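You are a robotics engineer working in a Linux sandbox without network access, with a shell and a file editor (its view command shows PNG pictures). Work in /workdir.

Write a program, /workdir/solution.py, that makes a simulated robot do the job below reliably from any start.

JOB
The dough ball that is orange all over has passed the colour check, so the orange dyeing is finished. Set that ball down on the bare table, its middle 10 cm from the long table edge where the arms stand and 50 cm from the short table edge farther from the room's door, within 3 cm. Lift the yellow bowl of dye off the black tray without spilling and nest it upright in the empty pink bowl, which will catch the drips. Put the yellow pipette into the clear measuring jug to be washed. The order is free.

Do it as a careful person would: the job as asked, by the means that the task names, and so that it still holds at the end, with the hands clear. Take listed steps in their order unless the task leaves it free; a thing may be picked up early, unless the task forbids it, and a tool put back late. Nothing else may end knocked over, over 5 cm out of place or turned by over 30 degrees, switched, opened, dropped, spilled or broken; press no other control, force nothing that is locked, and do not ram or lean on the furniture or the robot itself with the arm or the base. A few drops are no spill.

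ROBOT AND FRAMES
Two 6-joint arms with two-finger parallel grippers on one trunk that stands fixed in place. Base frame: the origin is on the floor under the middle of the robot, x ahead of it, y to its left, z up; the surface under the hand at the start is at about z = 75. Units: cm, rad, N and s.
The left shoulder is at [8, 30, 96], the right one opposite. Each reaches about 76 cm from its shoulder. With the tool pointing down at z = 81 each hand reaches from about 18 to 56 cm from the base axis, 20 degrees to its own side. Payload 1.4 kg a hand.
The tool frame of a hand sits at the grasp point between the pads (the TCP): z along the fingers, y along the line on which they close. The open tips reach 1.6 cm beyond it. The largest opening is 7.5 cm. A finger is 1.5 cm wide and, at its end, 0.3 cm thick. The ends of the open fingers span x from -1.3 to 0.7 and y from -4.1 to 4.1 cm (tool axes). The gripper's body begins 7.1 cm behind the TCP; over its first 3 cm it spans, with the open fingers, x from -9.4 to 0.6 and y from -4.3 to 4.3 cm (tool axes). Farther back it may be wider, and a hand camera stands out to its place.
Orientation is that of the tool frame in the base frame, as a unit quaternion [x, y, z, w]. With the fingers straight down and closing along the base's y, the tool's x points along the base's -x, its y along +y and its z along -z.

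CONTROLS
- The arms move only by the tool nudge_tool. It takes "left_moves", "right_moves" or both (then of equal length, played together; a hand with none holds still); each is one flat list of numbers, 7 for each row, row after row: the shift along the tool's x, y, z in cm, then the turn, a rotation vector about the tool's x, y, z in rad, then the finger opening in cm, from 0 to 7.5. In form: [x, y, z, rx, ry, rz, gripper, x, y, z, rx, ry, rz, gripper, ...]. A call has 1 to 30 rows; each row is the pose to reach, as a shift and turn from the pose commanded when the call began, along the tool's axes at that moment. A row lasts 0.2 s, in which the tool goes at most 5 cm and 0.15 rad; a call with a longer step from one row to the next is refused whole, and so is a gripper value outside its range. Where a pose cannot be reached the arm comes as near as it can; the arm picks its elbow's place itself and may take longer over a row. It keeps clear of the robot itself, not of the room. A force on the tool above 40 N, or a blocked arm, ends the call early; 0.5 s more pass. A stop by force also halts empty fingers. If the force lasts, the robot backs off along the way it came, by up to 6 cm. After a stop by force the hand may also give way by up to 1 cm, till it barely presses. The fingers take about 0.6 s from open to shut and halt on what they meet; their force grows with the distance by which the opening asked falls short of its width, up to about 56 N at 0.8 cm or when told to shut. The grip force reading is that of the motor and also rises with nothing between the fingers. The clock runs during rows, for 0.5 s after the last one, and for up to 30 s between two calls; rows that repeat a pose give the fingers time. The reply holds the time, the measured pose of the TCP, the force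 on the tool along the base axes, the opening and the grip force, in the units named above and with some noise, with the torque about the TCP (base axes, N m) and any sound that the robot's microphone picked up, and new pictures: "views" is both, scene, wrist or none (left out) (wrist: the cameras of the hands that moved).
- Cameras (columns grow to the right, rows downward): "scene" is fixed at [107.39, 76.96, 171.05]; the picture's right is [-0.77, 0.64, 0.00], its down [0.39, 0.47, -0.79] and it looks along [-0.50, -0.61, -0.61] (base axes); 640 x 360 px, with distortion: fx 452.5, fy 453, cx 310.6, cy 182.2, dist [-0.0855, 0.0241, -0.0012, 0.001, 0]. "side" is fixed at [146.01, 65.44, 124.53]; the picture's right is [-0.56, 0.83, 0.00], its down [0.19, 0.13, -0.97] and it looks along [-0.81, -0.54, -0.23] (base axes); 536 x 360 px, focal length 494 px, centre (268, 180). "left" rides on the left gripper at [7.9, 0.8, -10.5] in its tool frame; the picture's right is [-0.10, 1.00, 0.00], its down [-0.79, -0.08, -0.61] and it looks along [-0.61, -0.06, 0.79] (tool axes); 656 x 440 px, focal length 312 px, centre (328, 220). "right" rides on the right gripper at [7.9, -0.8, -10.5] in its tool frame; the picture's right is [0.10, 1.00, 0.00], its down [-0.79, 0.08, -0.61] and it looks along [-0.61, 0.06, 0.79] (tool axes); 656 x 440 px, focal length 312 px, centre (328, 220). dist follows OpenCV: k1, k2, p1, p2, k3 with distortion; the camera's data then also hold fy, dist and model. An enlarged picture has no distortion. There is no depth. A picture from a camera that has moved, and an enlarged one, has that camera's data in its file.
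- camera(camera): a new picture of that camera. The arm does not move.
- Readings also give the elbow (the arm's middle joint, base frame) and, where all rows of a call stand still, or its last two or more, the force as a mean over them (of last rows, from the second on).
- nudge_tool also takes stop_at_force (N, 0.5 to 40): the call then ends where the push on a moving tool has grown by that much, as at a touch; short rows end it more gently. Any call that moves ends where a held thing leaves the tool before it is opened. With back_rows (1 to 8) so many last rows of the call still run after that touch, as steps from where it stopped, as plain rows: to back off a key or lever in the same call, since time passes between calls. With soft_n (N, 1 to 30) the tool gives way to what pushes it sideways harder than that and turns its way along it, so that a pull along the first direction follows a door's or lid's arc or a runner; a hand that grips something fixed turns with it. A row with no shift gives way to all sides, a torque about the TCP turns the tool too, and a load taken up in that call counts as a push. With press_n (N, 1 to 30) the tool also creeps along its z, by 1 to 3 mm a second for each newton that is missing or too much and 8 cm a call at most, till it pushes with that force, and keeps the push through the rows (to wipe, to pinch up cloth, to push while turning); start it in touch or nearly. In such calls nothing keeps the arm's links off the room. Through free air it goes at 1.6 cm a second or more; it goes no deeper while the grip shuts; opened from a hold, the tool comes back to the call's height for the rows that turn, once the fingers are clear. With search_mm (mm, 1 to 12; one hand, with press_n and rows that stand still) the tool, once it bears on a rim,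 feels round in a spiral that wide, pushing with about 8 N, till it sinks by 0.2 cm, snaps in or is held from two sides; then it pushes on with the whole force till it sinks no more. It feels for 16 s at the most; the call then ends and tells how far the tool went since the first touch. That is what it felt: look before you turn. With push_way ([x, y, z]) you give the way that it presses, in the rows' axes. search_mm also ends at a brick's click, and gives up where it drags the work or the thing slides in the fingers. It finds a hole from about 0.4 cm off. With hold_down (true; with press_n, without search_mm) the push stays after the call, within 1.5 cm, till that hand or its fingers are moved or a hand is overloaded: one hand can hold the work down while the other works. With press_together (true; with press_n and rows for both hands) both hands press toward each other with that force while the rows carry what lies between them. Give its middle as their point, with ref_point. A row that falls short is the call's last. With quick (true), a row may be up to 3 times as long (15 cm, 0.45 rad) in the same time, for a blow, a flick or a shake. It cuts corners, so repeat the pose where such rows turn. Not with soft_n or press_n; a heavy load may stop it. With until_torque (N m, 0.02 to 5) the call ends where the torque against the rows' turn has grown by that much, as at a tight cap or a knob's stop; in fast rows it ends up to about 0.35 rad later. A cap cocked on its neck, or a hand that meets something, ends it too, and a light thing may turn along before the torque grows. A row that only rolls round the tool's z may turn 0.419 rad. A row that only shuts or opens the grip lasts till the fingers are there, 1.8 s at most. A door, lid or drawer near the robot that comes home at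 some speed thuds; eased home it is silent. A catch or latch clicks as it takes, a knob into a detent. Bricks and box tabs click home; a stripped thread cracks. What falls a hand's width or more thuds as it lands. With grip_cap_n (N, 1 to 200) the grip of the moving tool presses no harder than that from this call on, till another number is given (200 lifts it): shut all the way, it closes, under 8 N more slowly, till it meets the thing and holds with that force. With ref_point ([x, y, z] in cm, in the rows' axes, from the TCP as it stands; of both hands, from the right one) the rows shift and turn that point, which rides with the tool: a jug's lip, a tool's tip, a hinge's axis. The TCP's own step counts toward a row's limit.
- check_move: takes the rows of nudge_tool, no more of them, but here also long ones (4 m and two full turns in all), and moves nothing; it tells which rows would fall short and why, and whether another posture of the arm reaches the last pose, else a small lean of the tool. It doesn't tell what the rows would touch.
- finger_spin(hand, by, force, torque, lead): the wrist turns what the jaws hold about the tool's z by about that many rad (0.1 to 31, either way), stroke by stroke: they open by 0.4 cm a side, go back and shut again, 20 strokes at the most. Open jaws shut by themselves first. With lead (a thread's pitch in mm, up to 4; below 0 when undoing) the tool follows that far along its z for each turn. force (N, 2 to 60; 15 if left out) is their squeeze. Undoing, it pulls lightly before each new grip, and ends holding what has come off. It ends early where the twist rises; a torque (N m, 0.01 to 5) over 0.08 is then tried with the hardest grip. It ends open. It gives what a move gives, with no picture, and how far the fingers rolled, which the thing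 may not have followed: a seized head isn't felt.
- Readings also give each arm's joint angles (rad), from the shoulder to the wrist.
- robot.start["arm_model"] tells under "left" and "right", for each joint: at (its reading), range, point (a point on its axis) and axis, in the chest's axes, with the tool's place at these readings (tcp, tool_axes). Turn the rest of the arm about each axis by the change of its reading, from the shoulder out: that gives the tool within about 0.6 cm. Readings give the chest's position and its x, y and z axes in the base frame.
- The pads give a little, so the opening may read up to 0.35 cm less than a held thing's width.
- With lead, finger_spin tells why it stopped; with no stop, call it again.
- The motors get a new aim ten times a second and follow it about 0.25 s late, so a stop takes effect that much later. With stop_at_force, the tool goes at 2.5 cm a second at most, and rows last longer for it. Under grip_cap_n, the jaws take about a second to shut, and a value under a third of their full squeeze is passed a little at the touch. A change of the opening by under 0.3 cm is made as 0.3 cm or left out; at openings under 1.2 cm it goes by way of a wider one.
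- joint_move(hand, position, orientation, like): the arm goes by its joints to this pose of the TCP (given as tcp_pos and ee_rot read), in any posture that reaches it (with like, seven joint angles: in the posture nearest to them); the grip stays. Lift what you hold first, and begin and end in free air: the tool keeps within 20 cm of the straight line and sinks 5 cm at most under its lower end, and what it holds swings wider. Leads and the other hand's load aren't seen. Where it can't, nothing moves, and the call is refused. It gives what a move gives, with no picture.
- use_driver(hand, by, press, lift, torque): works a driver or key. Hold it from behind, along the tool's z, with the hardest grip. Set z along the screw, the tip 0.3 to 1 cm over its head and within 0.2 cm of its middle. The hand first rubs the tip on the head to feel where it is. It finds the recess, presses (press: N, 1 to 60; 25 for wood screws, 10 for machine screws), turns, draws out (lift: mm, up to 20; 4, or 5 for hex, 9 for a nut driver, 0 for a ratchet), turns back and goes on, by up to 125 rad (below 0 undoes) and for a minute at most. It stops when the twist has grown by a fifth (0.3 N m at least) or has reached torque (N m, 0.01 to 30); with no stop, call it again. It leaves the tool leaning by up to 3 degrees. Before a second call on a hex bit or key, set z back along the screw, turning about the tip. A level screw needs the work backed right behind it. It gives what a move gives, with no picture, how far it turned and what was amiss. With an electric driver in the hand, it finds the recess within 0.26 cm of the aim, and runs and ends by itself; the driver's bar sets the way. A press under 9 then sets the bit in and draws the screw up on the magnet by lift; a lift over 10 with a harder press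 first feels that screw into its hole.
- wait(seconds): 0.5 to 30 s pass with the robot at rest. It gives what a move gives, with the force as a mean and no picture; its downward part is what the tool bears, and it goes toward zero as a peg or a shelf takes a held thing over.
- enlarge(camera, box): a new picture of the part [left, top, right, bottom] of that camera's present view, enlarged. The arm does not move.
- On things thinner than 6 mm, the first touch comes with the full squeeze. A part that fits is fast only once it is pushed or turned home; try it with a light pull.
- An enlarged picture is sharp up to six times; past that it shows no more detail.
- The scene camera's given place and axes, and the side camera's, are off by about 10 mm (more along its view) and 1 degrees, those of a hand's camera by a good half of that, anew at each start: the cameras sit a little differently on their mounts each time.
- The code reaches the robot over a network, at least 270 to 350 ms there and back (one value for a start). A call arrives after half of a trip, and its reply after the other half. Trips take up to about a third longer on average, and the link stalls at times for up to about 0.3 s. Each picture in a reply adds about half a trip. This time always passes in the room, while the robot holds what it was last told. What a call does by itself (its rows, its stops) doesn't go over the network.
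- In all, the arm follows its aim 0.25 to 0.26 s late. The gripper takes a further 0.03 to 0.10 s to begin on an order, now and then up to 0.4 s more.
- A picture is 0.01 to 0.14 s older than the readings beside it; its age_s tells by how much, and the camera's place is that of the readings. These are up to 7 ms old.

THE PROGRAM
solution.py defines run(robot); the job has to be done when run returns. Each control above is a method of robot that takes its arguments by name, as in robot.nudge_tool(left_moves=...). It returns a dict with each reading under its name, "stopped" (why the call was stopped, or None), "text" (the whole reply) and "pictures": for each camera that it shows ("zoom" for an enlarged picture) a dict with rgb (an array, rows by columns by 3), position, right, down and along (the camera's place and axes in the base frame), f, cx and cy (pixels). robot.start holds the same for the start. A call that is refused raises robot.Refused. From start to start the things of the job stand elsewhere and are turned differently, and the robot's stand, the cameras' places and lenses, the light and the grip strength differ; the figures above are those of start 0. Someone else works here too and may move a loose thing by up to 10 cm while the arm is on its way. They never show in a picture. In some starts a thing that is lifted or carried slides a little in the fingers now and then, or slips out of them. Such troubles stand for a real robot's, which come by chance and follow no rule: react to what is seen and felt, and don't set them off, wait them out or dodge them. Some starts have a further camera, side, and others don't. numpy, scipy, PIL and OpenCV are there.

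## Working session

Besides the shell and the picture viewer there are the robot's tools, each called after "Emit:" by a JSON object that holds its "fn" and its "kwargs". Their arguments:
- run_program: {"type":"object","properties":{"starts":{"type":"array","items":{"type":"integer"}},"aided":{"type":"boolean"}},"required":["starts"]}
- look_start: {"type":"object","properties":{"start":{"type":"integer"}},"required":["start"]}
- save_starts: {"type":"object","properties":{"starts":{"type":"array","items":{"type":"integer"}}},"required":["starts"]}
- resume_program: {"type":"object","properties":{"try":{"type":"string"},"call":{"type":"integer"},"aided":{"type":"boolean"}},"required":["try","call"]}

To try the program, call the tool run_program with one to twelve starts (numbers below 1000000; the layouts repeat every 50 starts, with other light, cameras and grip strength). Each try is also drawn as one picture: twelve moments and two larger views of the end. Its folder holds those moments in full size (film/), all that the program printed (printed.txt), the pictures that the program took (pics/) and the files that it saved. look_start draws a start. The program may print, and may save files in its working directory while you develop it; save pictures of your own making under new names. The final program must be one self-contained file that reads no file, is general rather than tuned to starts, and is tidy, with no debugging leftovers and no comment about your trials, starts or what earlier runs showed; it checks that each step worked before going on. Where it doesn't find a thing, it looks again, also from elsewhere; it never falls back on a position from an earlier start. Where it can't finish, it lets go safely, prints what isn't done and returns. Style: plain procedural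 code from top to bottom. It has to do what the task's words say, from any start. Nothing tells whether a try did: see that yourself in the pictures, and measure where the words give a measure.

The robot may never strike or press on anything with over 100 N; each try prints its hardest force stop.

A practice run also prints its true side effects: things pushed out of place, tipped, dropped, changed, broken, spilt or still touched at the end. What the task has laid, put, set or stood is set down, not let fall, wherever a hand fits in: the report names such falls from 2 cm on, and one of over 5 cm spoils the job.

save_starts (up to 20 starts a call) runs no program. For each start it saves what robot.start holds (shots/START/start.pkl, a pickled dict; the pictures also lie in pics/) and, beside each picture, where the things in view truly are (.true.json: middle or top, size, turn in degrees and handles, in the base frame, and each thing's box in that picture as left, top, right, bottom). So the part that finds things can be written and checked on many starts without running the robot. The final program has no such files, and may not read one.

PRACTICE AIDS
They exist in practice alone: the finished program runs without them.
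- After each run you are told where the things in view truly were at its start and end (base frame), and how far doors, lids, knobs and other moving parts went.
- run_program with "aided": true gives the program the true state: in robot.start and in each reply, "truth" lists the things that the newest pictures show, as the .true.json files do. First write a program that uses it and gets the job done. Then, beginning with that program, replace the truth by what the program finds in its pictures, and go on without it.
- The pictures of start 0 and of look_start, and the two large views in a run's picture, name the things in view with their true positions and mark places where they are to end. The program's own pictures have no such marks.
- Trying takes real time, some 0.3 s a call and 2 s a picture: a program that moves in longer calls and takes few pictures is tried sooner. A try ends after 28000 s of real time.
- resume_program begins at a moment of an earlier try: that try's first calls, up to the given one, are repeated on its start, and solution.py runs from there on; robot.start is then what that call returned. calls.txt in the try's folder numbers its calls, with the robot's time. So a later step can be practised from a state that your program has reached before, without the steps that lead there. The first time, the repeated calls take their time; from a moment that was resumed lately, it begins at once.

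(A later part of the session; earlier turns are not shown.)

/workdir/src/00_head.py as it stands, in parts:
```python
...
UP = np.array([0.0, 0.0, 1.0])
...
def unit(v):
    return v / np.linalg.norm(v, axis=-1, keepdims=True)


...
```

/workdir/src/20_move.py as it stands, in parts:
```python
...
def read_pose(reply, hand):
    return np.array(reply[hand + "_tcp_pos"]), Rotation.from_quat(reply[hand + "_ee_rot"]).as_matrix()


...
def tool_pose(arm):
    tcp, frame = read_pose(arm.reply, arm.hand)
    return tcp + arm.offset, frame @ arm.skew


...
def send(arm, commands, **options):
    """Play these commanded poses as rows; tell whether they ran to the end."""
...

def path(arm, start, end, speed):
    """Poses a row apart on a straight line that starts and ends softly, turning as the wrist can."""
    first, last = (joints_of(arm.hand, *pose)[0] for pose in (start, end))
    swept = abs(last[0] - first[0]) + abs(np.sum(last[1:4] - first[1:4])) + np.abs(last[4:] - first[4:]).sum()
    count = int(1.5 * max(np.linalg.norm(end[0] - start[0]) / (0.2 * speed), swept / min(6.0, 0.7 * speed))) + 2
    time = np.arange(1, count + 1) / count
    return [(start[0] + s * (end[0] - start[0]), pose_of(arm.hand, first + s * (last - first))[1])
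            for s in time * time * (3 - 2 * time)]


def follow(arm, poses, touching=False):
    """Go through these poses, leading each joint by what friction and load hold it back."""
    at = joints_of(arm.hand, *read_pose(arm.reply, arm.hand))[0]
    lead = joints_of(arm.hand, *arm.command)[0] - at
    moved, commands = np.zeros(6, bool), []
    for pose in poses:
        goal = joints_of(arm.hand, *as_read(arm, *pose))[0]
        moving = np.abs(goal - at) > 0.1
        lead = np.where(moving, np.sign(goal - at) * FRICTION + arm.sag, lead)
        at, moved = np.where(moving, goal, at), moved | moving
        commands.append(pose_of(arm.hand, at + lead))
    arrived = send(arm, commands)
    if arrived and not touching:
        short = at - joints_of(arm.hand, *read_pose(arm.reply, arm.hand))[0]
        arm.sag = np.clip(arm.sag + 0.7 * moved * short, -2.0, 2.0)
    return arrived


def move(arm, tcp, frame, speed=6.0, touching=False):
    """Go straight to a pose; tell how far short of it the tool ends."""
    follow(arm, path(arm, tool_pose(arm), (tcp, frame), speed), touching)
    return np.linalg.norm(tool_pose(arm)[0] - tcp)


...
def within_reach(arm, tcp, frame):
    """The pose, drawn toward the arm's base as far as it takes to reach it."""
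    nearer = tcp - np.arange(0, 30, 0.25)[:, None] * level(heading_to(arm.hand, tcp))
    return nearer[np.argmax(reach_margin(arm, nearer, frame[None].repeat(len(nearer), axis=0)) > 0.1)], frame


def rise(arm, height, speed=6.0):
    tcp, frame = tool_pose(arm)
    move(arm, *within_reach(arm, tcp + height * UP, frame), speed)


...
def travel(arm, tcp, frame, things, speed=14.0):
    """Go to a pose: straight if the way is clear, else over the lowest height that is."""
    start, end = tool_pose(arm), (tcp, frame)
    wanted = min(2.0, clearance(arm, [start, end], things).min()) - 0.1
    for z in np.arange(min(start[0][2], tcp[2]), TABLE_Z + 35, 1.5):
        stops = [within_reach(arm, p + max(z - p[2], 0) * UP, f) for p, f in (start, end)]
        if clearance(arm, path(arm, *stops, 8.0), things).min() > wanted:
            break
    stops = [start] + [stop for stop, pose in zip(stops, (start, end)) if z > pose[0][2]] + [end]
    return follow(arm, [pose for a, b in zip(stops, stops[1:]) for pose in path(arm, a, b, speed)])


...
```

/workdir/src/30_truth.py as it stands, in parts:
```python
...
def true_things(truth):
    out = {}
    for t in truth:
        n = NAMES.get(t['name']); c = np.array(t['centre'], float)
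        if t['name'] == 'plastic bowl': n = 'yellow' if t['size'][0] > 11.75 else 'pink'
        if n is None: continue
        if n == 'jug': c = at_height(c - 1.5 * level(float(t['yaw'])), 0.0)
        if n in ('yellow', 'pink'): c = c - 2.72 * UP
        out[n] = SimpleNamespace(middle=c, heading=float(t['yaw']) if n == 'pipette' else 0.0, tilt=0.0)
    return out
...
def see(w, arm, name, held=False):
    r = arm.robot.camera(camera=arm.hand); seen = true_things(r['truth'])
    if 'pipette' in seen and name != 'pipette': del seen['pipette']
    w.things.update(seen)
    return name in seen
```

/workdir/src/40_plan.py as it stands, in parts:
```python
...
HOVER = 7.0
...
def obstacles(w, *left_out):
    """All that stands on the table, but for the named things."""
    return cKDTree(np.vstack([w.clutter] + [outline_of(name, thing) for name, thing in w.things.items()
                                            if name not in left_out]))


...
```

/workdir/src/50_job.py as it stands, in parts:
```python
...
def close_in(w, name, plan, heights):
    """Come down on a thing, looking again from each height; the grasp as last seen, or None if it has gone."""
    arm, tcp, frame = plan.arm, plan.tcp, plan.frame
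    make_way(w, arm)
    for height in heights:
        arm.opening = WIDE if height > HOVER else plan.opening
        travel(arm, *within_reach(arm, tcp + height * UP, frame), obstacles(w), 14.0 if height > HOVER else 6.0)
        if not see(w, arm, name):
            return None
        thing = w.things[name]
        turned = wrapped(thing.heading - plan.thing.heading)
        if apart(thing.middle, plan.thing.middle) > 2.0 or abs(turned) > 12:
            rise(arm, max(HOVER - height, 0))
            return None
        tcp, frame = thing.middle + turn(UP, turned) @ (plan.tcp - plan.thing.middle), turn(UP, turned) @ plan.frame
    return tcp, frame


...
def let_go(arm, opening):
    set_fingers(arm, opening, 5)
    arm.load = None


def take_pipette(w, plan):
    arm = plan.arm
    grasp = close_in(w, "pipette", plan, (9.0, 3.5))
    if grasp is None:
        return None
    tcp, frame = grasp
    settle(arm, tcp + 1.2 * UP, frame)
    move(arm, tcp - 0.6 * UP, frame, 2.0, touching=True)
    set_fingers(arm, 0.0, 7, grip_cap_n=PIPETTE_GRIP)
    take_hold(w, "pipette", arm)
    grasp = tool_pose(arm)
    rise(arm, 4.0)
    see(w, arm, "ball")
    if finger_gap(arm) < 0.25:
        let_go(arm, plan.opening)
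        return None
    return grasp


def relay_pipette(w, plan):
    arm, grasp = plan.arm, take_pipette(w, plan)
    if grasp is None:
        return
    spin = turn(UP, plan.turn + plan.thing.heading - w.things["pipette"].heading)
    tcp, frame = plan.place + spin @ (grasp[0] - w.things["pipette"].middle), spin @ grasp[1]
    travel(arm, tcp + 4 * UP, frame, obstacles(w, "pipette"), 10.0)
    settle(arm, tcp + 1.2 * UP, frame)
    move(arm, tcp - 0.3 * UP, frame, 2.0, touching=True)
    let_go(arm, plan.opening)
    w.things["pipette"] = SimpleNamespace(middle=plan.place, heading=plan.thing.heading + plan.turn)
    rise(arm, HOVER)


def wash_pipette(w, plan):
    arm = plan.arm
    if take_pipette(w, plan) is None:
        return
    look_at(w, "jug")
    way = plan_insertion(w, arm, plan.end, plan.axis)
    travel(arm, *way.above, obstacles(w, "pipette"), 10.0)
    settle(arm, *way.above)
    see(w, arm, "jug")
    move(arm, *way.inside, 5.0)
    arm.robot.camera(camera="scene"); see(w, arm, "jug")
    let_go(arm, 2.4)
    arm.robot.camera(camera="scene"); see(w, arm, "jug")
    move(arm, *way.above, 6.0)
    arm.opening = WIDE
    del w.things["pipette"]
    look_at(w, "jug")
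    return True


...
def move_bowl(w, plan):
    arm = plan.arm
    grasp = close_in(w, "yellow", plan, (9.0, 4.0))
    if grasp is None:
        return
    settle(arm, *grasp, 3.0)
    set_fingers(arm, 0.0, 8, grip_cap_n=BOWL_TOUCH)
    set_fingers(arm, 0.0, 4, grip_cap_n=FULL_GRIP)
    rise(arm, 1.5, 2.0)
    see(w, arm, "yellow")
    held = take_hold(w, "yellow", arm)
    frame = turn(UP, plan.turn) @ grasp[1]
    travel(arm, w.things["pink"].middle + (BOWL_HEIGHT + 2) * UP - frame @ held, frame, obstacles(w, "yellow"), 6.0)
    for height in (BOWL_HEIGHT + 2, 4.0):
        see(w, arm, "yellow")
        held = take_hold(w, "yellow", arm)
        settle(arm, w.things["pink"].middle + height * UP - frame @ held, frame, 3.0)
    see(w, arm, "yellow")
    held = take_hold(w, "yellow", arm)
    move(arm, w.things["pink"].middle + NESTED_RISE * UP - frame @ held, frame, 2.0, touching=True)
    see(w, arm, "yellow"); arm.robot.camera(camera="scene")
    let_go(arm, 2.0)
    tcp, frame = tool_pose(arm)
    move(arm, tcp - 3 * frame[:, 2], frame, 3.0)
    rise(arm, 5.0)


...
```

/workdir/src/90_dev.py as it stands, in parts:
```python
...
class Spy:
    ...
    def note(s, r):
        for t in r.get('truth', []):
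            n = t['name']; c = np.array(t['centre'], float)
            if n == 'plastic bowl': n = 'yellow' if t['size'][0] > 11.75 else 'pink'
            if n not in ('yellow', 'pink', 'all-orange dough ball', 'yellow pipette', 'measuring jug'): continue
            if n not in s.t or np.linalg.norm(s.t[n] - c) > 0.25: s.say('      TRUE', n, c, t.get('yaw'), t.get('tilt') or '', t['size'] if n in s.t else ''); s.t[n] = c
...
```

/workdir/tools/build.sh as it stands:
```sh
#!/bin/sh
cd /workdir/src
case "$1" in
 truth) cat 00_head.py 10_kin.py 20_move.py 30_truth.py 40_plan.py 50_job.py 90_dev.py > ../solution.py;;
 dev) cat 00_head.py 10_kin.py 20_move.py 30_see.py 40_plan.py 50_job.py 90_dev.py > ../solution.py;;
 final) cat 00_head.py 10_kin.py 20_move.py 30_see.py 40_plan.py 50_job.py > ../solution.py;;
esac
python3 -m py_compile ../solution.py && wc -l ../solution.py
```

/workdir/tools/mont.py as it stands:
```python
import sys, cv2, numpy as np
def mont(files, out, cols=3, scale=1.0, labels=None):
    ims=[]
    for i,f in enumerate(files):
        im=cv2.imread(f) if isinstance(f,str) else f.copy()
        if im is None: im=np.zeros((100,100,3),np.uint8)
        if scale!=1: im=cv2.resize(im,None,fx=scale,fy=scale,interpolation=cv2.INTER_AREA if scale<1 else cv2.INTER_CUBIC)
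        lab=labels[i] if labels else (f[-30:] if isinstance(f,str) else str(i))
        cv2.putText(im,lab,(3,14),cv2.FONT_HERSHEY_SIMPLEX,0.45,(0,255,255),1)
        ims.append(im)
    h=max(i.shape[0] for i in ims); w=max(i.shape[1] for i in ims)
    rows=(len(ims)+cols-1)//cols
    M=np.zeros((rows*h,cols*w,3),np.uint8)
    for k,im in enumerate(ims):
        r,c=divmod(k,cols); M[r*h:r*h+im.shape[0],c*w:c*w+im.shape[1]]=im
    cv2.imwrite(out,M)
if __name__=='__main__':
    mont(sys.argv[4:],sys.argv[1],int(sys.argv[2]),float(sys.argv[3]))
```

```bash
cd /workdir; grep -v 'miss' runs/007_start6/log.txt | cut -c1-210 | tail -75
```

```text
      TRUE pink [68.5 70.  77.7] 90.0  [11.6, 11.4, 5.5]
125 305.6 l do_bowl>move_bowl>settle>move>move 30 [58.2  60.54 87.18] D49.1 tilt41 roll-4 F [-9 -7 -2] gap 0.38 57.9  
      TRUE yellow [61.  55.5 84.5] 82.0 1 [11.9, 11.7, 5.5]
      TRUE pink [50.8 32.9 77.7] 112.0  [11.6, 11.4, 5.5]
      TRUE pink [68.5 70.  77.7] 90.0  [11.6, 11.4, 5.5]
126 312.5 l do_bowl>move_bowl>settle>move>move 30 [57.54 67.09 85.59] D51.5 tilt43 roll1 F [-1 -1  0] gap 0.38 57.7  
      TRUE yellow [60.8 62.1 82.9] 82.0 1 [11.9, 11.7, 5.5]
      TRUE pink [50.8 32.9 77.7] 112.0  [11.6, 11.4, 5.5]
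      TRUE pink [68.5 70.  77.7] 90.0  [11.6, 11.4, 5.5]
127 316.4 l do_bowl>move_bowl>settle>move>move 15 [57.14 67.67 85.37] D51.6 tilt43 roll1 F [-2 -1  0] gap 0.38 58.1  
      TRUE yellow [60.4 62.7 82.6] 82.0 1 [11.9, 11.7, 5.5]
      TRUE pink [50.8 32.9 77.7] 112.0  [11.6, 11.4, 5.5]
      TRUE pink [68.5 70.  77.7] 90.0  [11.6, 11.4, 5.5]
128 323.3 l do_bowl>move_bowl>settle>move>move 30 [57.36 67.87 84.59] D51.5 tilt43 roll1 F [ 5  4 -2] gap 0.38 57.9  
      TRUE yellow [60.5 62.9 81.8] 82.0 2 [11.9, 11.7, 5.5]
      TRUE pink [50.8 32.9 77.7] 112.0  [11.6, 11.4, 5.5]
      TRUE pink [68.5 70.  77.7] 90.0  [11.6, 11.4, 5.5]
129 330.3 l do_bowl>move_bowl>settle>move>move 30 [56.38 66.83 83.87] D51.5 tilt41 roll1 F [ 1  2 -3] gap 0.38 58.1  
      TRUE yellow [59.3 61.7 81.2] 82.0 2 [11.9, 11.7, 5.5]
      TRUE pink [50.8 32.9 77.7] 112.0  [11.6, 11.4, 5.5]
      TRUE pink [68.5 70.  77.7] 90.0  [11.6, 11.4, 5.5]
130 None camera left do_bowl>move_bowl>see
      TRUE pink [50.8 32.9 77.7] 112.0  [11.6, 11.4, 5.5]
      TRUE pink [68.5 70.  77.7] 90.0  [11.6, 11.4, 5.5]
131 337.8 l do_bowl>move_bowl>settle>move>move 30 [57.52 67.91 83.59] D51.5 tilt44 roll1 F [-2  0  4] gap 0.38 58.1  
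      TRUE yellow [60.8 63.  81.1] 82.0 2 [11.9, 11.7, 5.5]
      TRUE pink [50.8 32.9 77.7] 112.0  [11.6, 11.4, 5.5]
      TRUE pink [68.7 70.2 77.7] 90.0  [11.6, 11.4, 5.5]
132 339.1 l do_bowl>move_bowl>settle>move>move 2 [57.52 67.91 83.59] D51.5 tilt44 roll1 F [-1 -1  5] gap 0.38 57.7  
      TRUE pink [50.8 32.9 77.7] 112.0  [11.6, 11.4, 5.5]
      TRUE pink [68.7 70.2 77.7] 90.0  [11.6, 11.4, 5.5]
133 345.6 l do_bowl>move_bowl>settle>move>move 28 [57.99 68.   83.24] D51.5 tilt44 roll1 F [-2  1  3] gap 0.38 58.1  
      TRUE yellow [61.  63.2 80.7] 82.0 3 [11.9, 11.7, 5.5]
      TRUE pink [50.8 32.9 77.7] 112.0  [11.6, 11.4, 5.5]
      TRUE pink [69.2 70.6 77.7] 90.0  [11.6, 11.4, 5.5]
134 351.9 l do_bowl>move_bowl>settle>move>move 27 [57.11 67.79 82.39] D51.5 tilt42 roll1 F [-1 -1  1] gap 0.38 57.8  
      TRUE yellow [60.3 62.7 79.8] 82.0 1 [11.9, 11.7, 5.5]
      TRUE pink [50.8 32.9 77.7] 112.0  [11.6, 11.4, 5.5]
      TRUE pink [69.2 70.7 77.7] 90.0  [11.6, 11.4, 5.5]
135 None camera left do_bowl>move_bowl>see
      TRUE pink [50.8 32.9 77.7] 112.0  [11.6, 11.4, 5.5]
      TRUE pink [69.2 70.7 77.7] 90.0  [11.6, 11.4, 5.5]
136 359.4 l do_bowl>move_bowl>move>move 30 [57.8  68.55 82.4 ] D51.6 tilt44 roll1 F [ 0 -1  4] gap 0.38 58.1  
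      TRUE yellow [61.1 63.7 79.8] 82.0 3 [11.9, 11.7, 5.5]
      TRUE pink [50.8 32.9 77.7] 112.0  [11.6, 11.4, 5.5]
      TRUE pink [69.4 70.8 77.7] 90.0  [11.6, 11.4, 5.5]
137 363.5 l do_bowl>move_bowl>move>move 16 [58.41 69.   82.48] D51.6 tilt46 roll1 F [0 0 5] gap 0.38 57.5  
      TRUE yellow [61.8 64.2 79.9] 82.0 5 [11.9, 11.7, 5.5]
      TRUE pink [50.8 32.9 77.7] 112.0  [11.6, 11.4, 5.5]
      TRUE pink [70.  71.3 77.7] 90.0  [11.6, 11.4, 5.5]
138 None camera left do_bowl>move_bowl>see
      TRUE pink [50.8 32.9 77.7] 112.0  [11.6, 11.4, 5.5]
      TRUE pink [70.  71.3 77.7] 90.0  [11.6, 11.4, 5.5]
139 None camera scene do_bowl>move_bowl
      TRUE pink [50.8 32.9 77.7] 112.0  [11.6, 11.4, 5.5]
      TRUE pink [70.  71.3 77.7] 90.0  [11.6, 11.4, 5.5]
140 366.7 l do_bowl>move_bowl>let_go>set_fingers 5 [58.66 68.89 82.58] D51.5 tilt47 roll1 F [1 0 4] gap 1.98 0.1  
      TRUE yellow [61.8 64.  77.7] 82.0  [11.9, 11.7, 5.5]
      TRUE pink [50.8 32.9 77.7] 112.0  [11.6, 11.4, 5.5]
      TRUE pink [71.6 72.6 77.7] 90.0  [11.6, 11.4, 5.5]
141 369.4 l do_bowl>move_bowl>move>move 9 [56.29 67.93 82.95] D50.2 tilt45 roll1 F [13 11 -2] gap 1.98 0.0  
      TRUE pink [50.8 32.9 77.7] 112.0  [11.6, 11.4, 5.5]
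      TRUE pink [71.6 72.6 77.7] 90.0  [11.6, 11.4, 5.5]
142 372.0 l do_bowl>move_bowl>rise>move>move 8 [56.13 67.87 87.7 ] D51.1 tilt45 roll1 F [-7 -8 -1] gap 1.98 0.1  
      TRUE pink [50.8 32.9 77.7] 112.0  [11.6, 11.4, 5.5]
      TRUE pink [71.6 72.6 77.7] 90.0  [11.6, 11.4, 5.5]
143 376.4 l do_bowl>look_at>travel 17 [46.16 55.78 96.49] D51.2 tilt13 roll-0 F [8 6 1] gap 1.98 0.1  
      TRUE pink [50.8 32.9 77.7] 112.0  [11.6, 11.4, 5.5]
      TRUE pink [71.6 72.6 77.7] 90.0  [11.6, 11.4, 5.5]
144 None camera left do_bowl>look_at>see
      TRUE pink [50.8 32.9 77.7] 112.0  [11.6, 11.4, 5.5]
      TRUE pink [71.6 72.6 77.7] 90.0  [11.6, 11.4, 5.5]
   PLAN plan_bowl 0.1s None
145 380.7 l park>travel 14 [30.41 38.82 99.19] D36.8 tilt9 roll-0 F [1 2 0] gap 1.98 0.0  
      TRUE pink [50.8 32.9 77.7] 112.0  [11.6, 11.4, 5.5]
```

View /workdir/runs/007_start6/film.png

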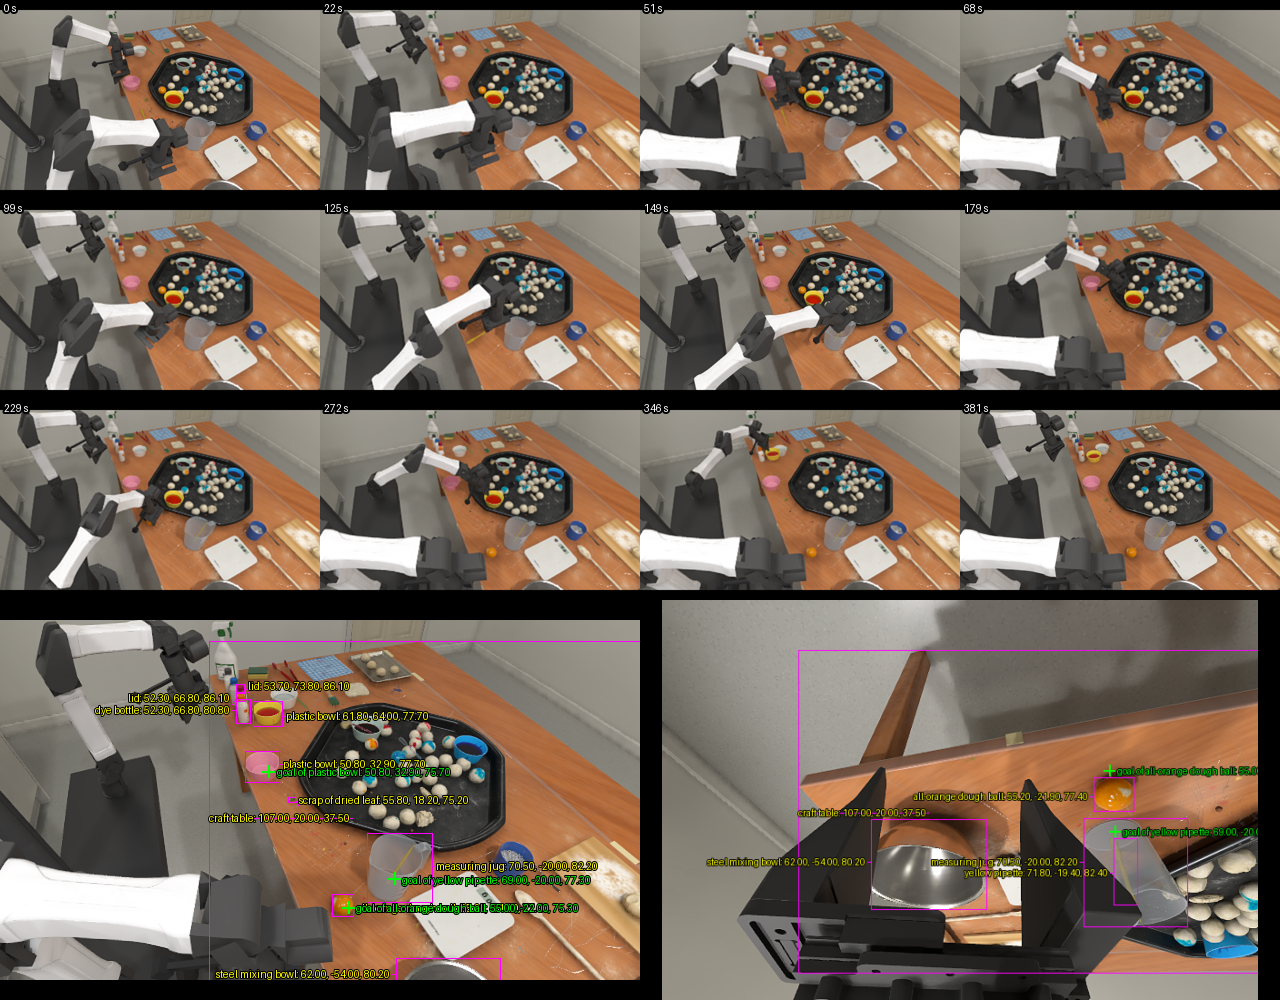

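```bash
cd /workdir; sed -i "s/        if n is None: continue/        if n is None or n == 'pink' and c[1] > 55: continue/" src/30_truth.py; sed -i "s/            if n not in ('yellow', 'pink', 'all-orange dough ball', 'yellow pipette', 'measuring jug'): continue/            if n not in ('yellow', 'pink', 'all-orange dough ball', 'yellow pipette', 'measuring jug') or c[1] > 55: continue/" src/90_dev.py; grep -v 'pink' runs/007_start6/log.txt | sed -e 's/do_pipette>//; s/move>move/move/' | cut -c1-150 | awk '/^2[89] |^[3-7][0-9] /{p=1} /^7[0-9] /{p=0} p' | head -120; ls runs/007_start6/pics | grep png | tr '\n' ' '
```

```text
28 58.6 l relay_pipette>take_pipette>settle>move 5 [50.07  4.34 77.62] D48.7 tilt15 roll61 F [ 2 -2  1] gap 3.01 0.1  
         miss [-0.25  0.04 -0.31] 0.7 sag [ 0.1  0.3 -0.1  0.3  0.1  0. ]
29 59.9 l relay_pipette>take_pipette>settle>move 2 [50.29  4.25 77.63] D48.6 tilt15 roll61 F [ 4 -3 -2] gap 3.01 0.1  
         miss [-0.03 -0.05 -0.3 ] 0.2 sag [ 0.1  0.4 -0.1 -0.2  0.1  0.1]
30 61.2 l relay_pipette>take_pipette>settle>move 2 [50.36  4.31 78.43] D48.8 tilt15 roll61 F [-2  1 -1] gap 3.01 0.1  
         miss [0.04 0.01 0.5 ] 0.3 sag [ 0.1  0.4 -0.6  0.4 -0.1  0.1]
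31 64.1 l relay_pipette>take_pipette>move 10 [50.27  4.18 76.76] D48.5 tilt15 roll61 F [ 2 -1  4] gap 3.01 0.2  
         miss [-0.05 -0.12  0.63] 0.2 sag [ 0.1  0.4 -0.6  0.4 -0.1  0.1]
32 67.9 l relay_pipette>take_pipette>set_fingers 7 [49.74  4.28 76.74] D48.4 tilt15 roll61 F [ 2 -1  4] gap 0.67 14.0  
      TRUE yellow pipette [49.9  3.6 75.6] 88.0 2 [14.8, 1.0, 1.3]
33 70.3 l relay_pipette>take_pipette>rise>move 7 [49.58  4.34 80.45] D48.9 tilt15 roll61 F [-5  3 -3] gap 0.67 13.8  
      TRUE yellow pipette [49.8  3.7 79.2] 88.0 2 [14.8, 1.0, 1.3]
         miss [-0.16  0.06 -0.29] 0.3 sag [ 0.1  0.2  0.2 -0.  -0.1  0.1]
34 None camera left relay_pipette>take_pipette>see
35 72.9 l relay_pipette>travel 6 [50.8   4.42 81.22] D49.1 tilt16 roll49 F [ 6 -3 -1] gap 0.67 14.7  
      TRUE yellow pipette [51.   3.6 80. ] 100.0 1 [14.8, 1.0, 1.3]
36 75.0 l relay_pipette>settle>move 6 [50.1  4.6 77.9] D48.4 tilt15 roll49 F [-1  1  0] gap 0.67 14.3  
      TRUE yellow pipette [50.5  4.  76.7] 100.0 2 [14.8, 1.0, 1.3]
         miss [-0.21  0.05 -0.04] 0.3 sag [ 0.  -0.  -0.1 -0.1 -0.1  0. ]
37 77.3 l relay_pipette>move 7 [49.98  4.83 76.73] D48.4 tilt15 roll49 F [ 2 -2  4] gap 0.67 14.4  
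      TRUE yellow pipette [50.3  4.1 75.6] 100.0 2 [14.8, 1.0, 1.3]
         miss [-0.33  0.28  0.29] 1.0 sag [ 0.  -0.  -0.1 -0.1 -0.1  0. ]
38 79.4 l relay_pipette>let_go>set_fingers 5 [49.09  4.72 76.81] D48.4 tilt15 roll49 F [ 2 -2  6] gap 2.94 0.0  
39 82.3 l relay_pipette>rise>move 10 [49.18  4.98 83.68] D49.7 tilt14 roll49 F [ 2 -2 -2] gap 2.94 0.0  
      TRUE yellow pipette [50.   4.2 75.5] 100.0 2 [14.8, 1.0, 1.3]
         miss [ 0.09  0.26 -0.13] 0.5 sag [ 0.   0.4 -0.7  0.4 -0.1  0. ]
40 87.2 l look_at>travel 19 [38.59 11.15 95.77] D42.6 tilt12 roll0 F [ 0  0 -1] gap 2.94 0.1  
41 None camera left look_at>see
   PLAN plan_insertion 0.1s {'score': np.float64(1.1)}
   PLAN plan_washing 0.1s {'arm': 'right', 'tcp': array([50.67,  0.4 , 76.89])}
42 92.1 l wash_pipette>take_pipette>close_in>make_way>park>travel 17 [30.49 38.85 98.93] D36.5 tilt10 roll0 F [-3 -1 -2] gap 2.94 0.0  
43 99.0 r wash_pipette>take_pipette>close_in>travel 30 [ 45.32 -10.57  89.39] D40.8 tilt23 roll78 F [-8 -2 -1] gap 7.49 0.0  
44 103.2 r wash_pipette>take_pipette>close_in>travel 16 [50.95  0.18 85.73] D48.4 tilt30 roll103 F [-7 -4  0] gap 7.49 0.0  
45 None camera right wash_pipette>take_pipette>close_in>see
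46 106.4 r wash_pipette>take_pipette>close_in>travel 8 [50.57  0.36 79.99] D47.6 tilt30 roll104 F [ 7  2 -1] gap 2.94 0.0  
47 None camera right wash_pipette>take_pipette>close_in>see
48 108.7 r wash_pipette>take_pipette>settle>move 4 [50.71  0.46 78.31] D47.5 tilt30 roll103 F [-2 -1  2] gap 2.94 0.0  
         miss [0.04 0.06 0.22] 0.2 sag [ 0.  -0.1  0.4 -0.2  0.   0.1]
49 111.4 r wash_pipette>take_pipette>move 9 [50.7   0.48 77.6 ] D47.4 tilt31 roll103 F [-4 -2  5] gap 2.94 0.0  
         miss [0.03 0.08 1.31] 0.6 sag [ 0.  -0.1  0.4 -0.2  0.   0.1]
50 115.5 r wash_pipette>take_pipette>set_fingers 7 [51.2   0.64 77.57] D47.5 tilt31 roll103 F [ 0 -2  4] gap 0.7 14.7  
      TRUE yellow pipette [50.8  4.4 75.6] 99.0 3 [14.8, 1.0, 1.3]
51 117.8 r wash_pipette>take_pipette>rise>move 7 [51.1   0.73 81.27] D47.9 tilt31 roll103 F [ 0 -1 -3] gap 0.7 14.8  
      TRUE yellow pipette [50.6  4.5 79.1] 100.0 3 [14.8, 1.0, 1.3]
         miss [-0.1   0.09 -0.3 ] 0.7 sag [ 0.   0.5 -0.3  0.4  0.   0.1]
52 None camera right wash_pipette>take_pipette>see
53 125.5 r wash_pipette>look_at>travel 30 [ 52.84 -19.38  95.48] D50.6 tilt14 roll13 F [-12  -1  -4] gap 0.7 14.4  
      TRUE yellow pipette [ 50.  -18.8  91.7] 174.0 35 [14.8, 1.0, 1.3]
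54 128.2 r wash_pipette>look_at>travel 9 [ 53.24 -22.48  95.67] D50.9 tilt13 roll0 F [-4  0 -3] gap 0.7 14.7  
      TRUE yellow pipette [ 50.4 -22.7  91.8] -170.0 35 [14.8, 1.0, 1.3]
55 None camera right wash_pipette>look_at>see
   PLAN plan_insertion 0.1s {'score': np.float64(1.1)}
56 134.6 r wash_pipette>travel 24 [ 68.57 -20.04 103.72] D50.6 tilt55 roll-0 F [-12  -2  -4] gap 0.7 14.1  
      TRUE yellow pipette [ 68.9 -19.7  98.3] -168.0 78 [14.8, 1.0, 1.3]
57 135.9 r wash_pipette>settle>move 2 [ 68.66 -20.22 103.86] D50.6 tilt56 roll0 F [4 0 3] gap 0.7 14.2  
         miss [ 0.05 -0.16  0.53] 0.7 sag [ 0.  -0.1  0.7 -0.7  0.2  0. ]
58 137.3 r wash_pipette>settle>move 2 [ 68.64 -20.01 102.61] D50.5 tilt54 roll0 F [-6 -1 -2] gap 0.7 14.6  
      TRUE yellow pipette [ 68.9 -19.7  97.2] -170.0 77 [14.8, 1.0, 1.3]
         miss [ 0.03  0.05 -0.72] 0.7 sag [ 0.   0.1  1.3 -0.7 -0.   0. ]
59 138.8 r wash_pipette>settle>move 3 [ 68.51 -20.25 103.9 ] D50.7 tilt55 roll-0 F [-8 -1 -6] gap 0.7 14.9  
      TRUE yellow pipette [ 68.8 -19.8  98.3] -168.0 77 [14.8, 1.0, 1.3]
         miss [-0.1  -0.19  0.57] 0.1 sag [ 0.   0.1  0.1  0.3 -0.   0.1]
60 None camera right wash_pipette>see
      TRUE yellow pipette [ 68.9 -19.8  98.6] -168.0 78 [14.8, 1.0, 1.3]
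61 145.4 r wash_pipette>move 26 [ 70.95 -19.78  88.32] D48.9 tilt51 roll0 F [7 1 1] gap 0.7 14.1  
      TRUE yellow pipette [ 71.  -19.5  82.9] -169.0 73 [14.8, 1.0, 1.3]
         miss [ 0.38 -0.03  0.7 ] 1.3 sag [ 0.   0.  -0.1 -0.2  0.1  0. ]
62 None camera scene wash_pipette
63 None camera right wash_pipette>see
64 148.6 r wash_pipette>let_go>set_fingers 5 [ 70.95 -19.74  88.29] D48.9 tilt51 roll0 F [-5 -1  1] gap 2.4 0.0  
      TRUE yellow pipette [ 71.8 -19.4  82.4] -170.0 69 [14.8, 1.0, 1.3]
65 None camera scene wash_pipette
66 None camera right wash_pipette>see
67 154.9 r wash_pipette>move 21 [ 68.47 -20.13 103.4 ] D50.5 tilt55 roll-0 F [-7 -2 -3] gap 2.4 0.0  
         miss [-0.14 -0.07  0.07] 0.3 sag [ 0.  -0.3  0.3 -0.2  0.1  0.2]
68 158.2 r wash_pipette>look_at>travel 12 [ 53.22 -22.39  95.02] D51.0 tilt12 roll0 F [5 0 1] gap 7.49 0.1  
69 None camera right wash_pipette>look_at>see
   PLAN plan_ball 0.0s {'arm': 'left', 'tcp': array([67.58, 20.07, 77.74]), 'score': np.float64(-0.92), 'place': array([52.  ,  0.  , 77.37]), 'turn':
000_left.png 000_right.png 000_scene.png 000_side.png 005_left.png 007_left.png 010_left.png 012_left.png 016_right.png 019_right.png 021_right.png 024_right.png 026_right.png 032_left.png 035_left.png 044_left.png 053_left.png 059_right.png 062_right.png 068_right.png 072_right.png 078_right.png 081_scene.png 082_right.png 084_scene.png 085_right.png 089_right.png 093_left.png 095_left.png 100_left.png 104_left.png 111_left.png 116_right.png 118_right.png 120_right.png 125_right.png 127_right.png 133_right.png 135_right.png 139_left.png 141_left.png 143_left.png 149_left.png 153_left.png 162_left.png 168_left.png 171_left.png 173_scene.png 178_left.png 
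```

```bash
cd /workdir; P=runs/007_start6/pics; python3 tools/mont.py out/m.png 4 0.62 $P/032_left.png $P/035_left.png $P/044_left.png $P/053_left.png $P/059_right.png $P/062_right.png $P/068_right.png $P/072_right.png $P/078_right.png $P/082_right.png $P/085_right.png $P/089_right.png $P/093_left.png $P/095_left.png $P/100_left.png $P/104_left.png $P/111_left.png $P/116_right.png $P/118_right.png $P/133_right.png; grep -A2 -E 'take_pipette>move|PLAN plan_(w|r)' runs/007_start0/log.txt | cut -c1-200
```

```text
   PLAN plan_washing 0.0s None
   PLAN plan_relaying 0.3s {'arm': 'left', 'tcp': array([45.  ,  8.  , 76.73]), 'score': np.float64(5.12), 'place': array([50. ,  2. , 75.5]), 'turn': np.float64(60.0)}
23 49.5 l do_pipette>relay_pipette>take_pipette>close_in>travel 30 [44.78  8.82 85.86] D43.7 tilt15 roll58 F [-8  4 -1] gap 7.49 0.0  
24 50.9 l do_pipette>relay_pipette>take_pipette>close_in>travel 3 [45.14  8.01 85.6 ] D44.1 tilt15 roll60 F [-6  3 -1] gap 7.49 0.0  
--
29 58.7 l do_pipette>relay_pipette>take_pipette>move>move 8 [44.72  8.07 76.78] D42.0 tilt15 roll60 F [-3  3  5] gap 3.01 0.2  
         miss [-0.28  0.07  0.65] 0.5 sag [ 0.1 -0.1  0.5 -0.5 -0.  -0.1]
30 62.3 l do_pipette>relay_pipette>take_pipette>set_fingers 7 [45.24  7.81 76.78] D42.1 tilt15 roll60 F [-5  3  4] gap 0.64 40.3  
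--
   PLAN plan_washing 0.1s {'arm': 'right', 'tcp': array([47.4 ,  4.38, 76.89])}
40 88.3 l do_pipette>wash_pipette>take_pipette>close_in>make_way>park>travel 18 [30.52 39.01 99.02] D36.6 tilt10 roll0 F [-2 -2 -1] gap 3.04 0.0  
41 95.1 r do_pipette>wash_pipette>take_pipette>close_in>travel 30 [ 40.68 -12.77  91.03] D42.3 tilt19 roll-42 F [2 2 1] gap 7.49 0.1  
--
47 108.3 r do_pipette>wash_pipette>take_pipette>move>move 8 [47.72  4.78 77.88] D48.8 tilt30 roll-97 F [-4 -4  6] gap 2.94 0.1  
         miss [0.32 0.4  1.59] 1.5 sag [ 0.  -0.1  0.5 -0.1  0.   0.2]
48 111.9 r do_pipette>wash_pipette>take_pipette>set_fingers 7 [48.03  5.2  77.87] D48.8 tilt31 roll-97 F [-4 -4  4] gap 0.64 46.4  
```

View /workdir/out/m.png

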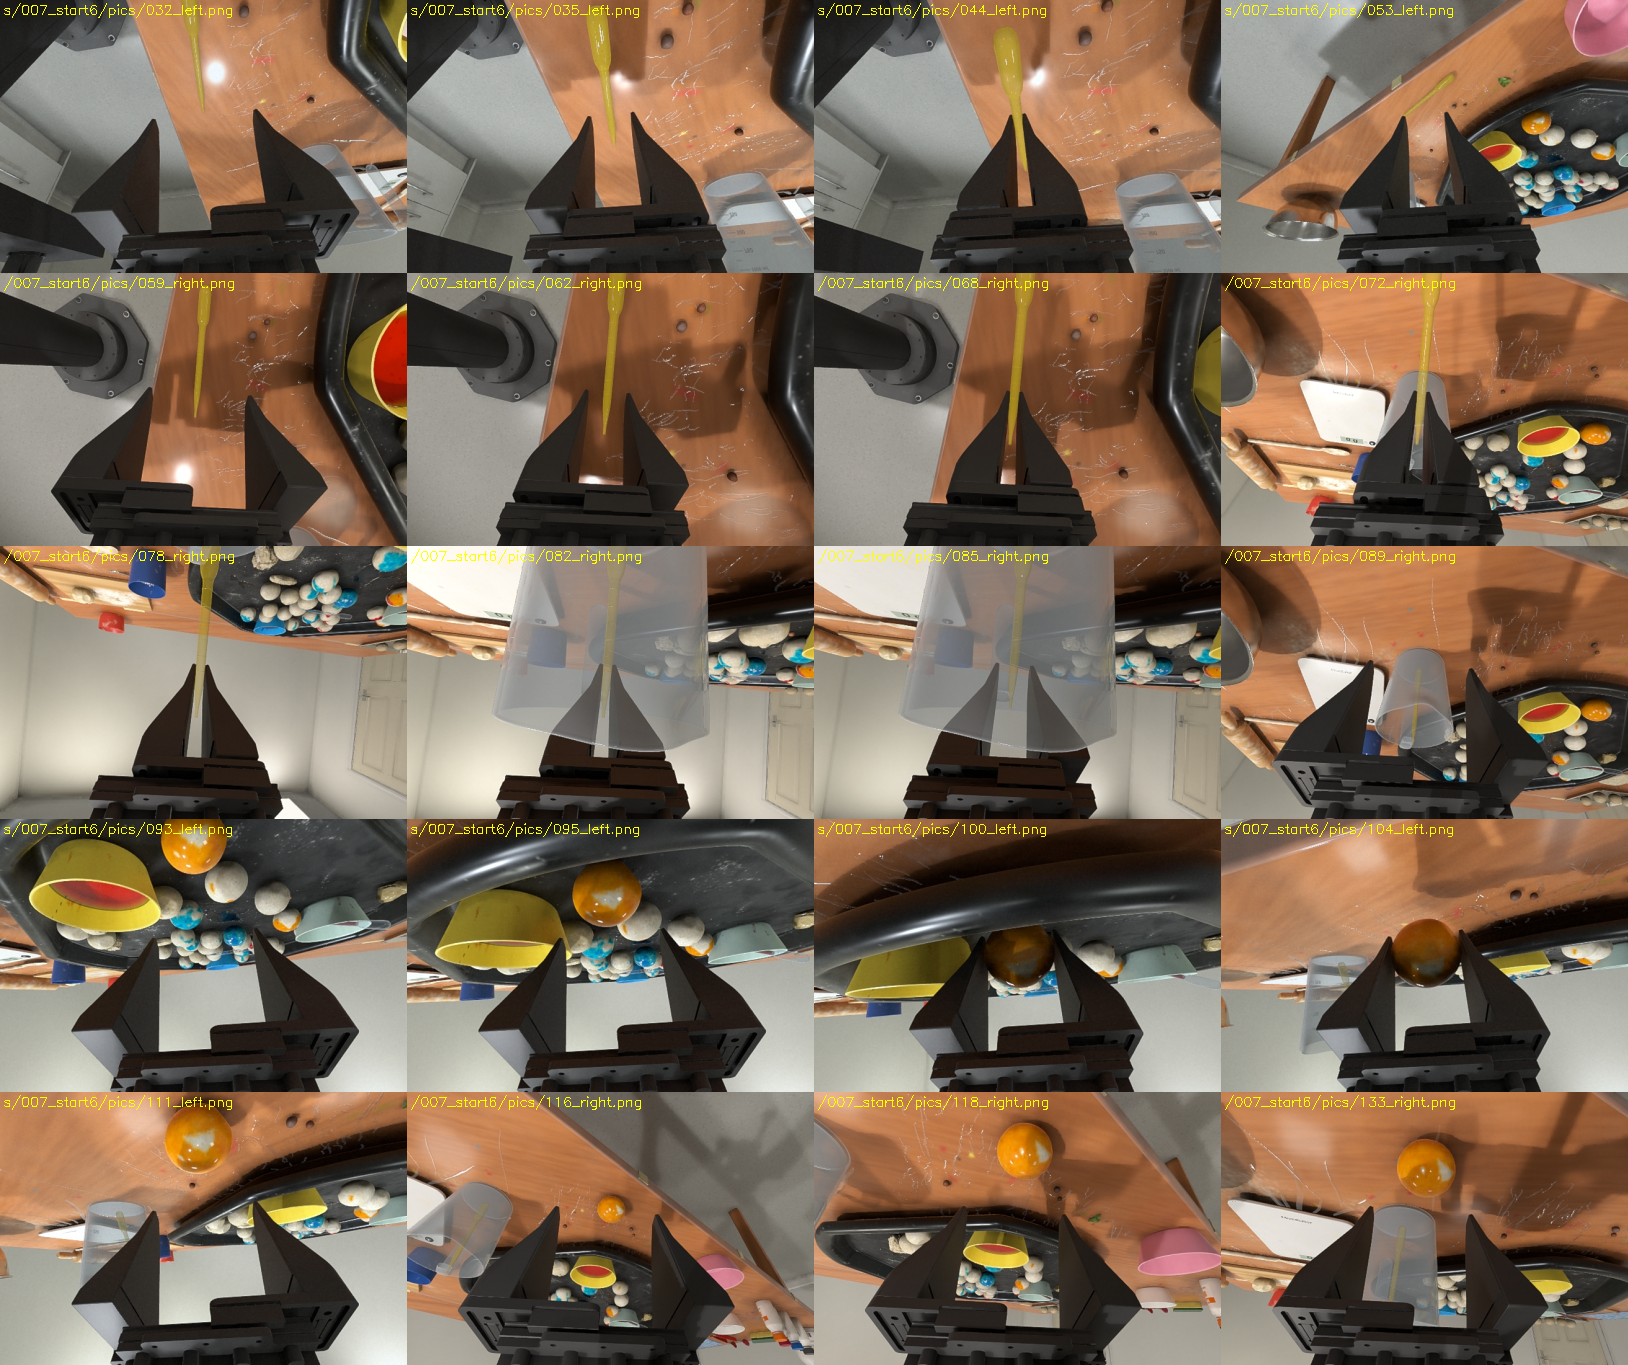

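```bash
cd /workdir; python3 - <<'P'
import re
s=open('src/20_move.py').read()
s=s.replace("    arrived = send(arm, commands)\n","    arrived = send(arm, commands + commands[-1:] * 2)\n")
s=s.replace('''    follow(arm, path(arm, tool_pose(arm), (tcp, frame), speed), touching)
''','''    follow(arm, path(arm, tool_pose(arm), within_reach(arm, tcp, frame), speed), touching)
''')
s=s.replace("    move(arm, *within_reach(arm, tcp + height * UP, frame), speed)","    move(arm, tcp + height * UP, frame, speed)")
s=s.replace("start, end = tool_pose(arm), (tcp, frame)","start, end = tool_pose(arm), within_reach(arm, tcp, frame)")
s=s.replace("> 0.1)], frame","> 0)], frame")
s=s.replace('''def path(arm''','''def relax(arm):
    """Stop pressing: command the pose that the tool has."""
    send(arm, [read_pose(arm.reply, arm.hand)] * 2)


def path(arm''')
open('src/20_move.py','w').write(s)
s=open('src/50_job.py').read()
s=s.replace('''    move(arm, tcp - 0.6 * UP, frame, 2.0, touching=True)
''','''    move(arm, tcp - 0.6 * UP, frame, 2.0, touching=True)
    relax(arm)
''')
s=s.replace('''    move(arm, tcp - 0.3 * UP, frame, 2.0, touching=True)
    let_go(arm, plan.opening)''','''    move(arm, tcp - 0.3 * UP, frame, 2.0, touching=True)
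    relax(arm)
    let_go(arm, plan.opening)''')
s=s.replace('''        travel(arm, *within_reach(arm, tcp + height * UP, frame), obstacles(w), 14.0 if height > HOVER else 6.0)''','''        travel(arm, tcp + height * unit(UP - frame[:, 2] * (name == "ball")), frame, obstacles(w), 14.0 if height > HOVER else 6.0)''')
s=s.replace('''    arm.robot.camera(camera="scene"); see(w, arm, "jug")
    let_go(arm, 2.4)
    arm.robot.camera(camera="scene"); see(w, arm, "jug")''','''    let_go(arm, 2.4)''').replace('''; arm.robot.camera(camera="scene")''','')
open('src/50_job.py','w').write(s)
P
tools/build.sh truth
```

```text
819 ../solution.py
```

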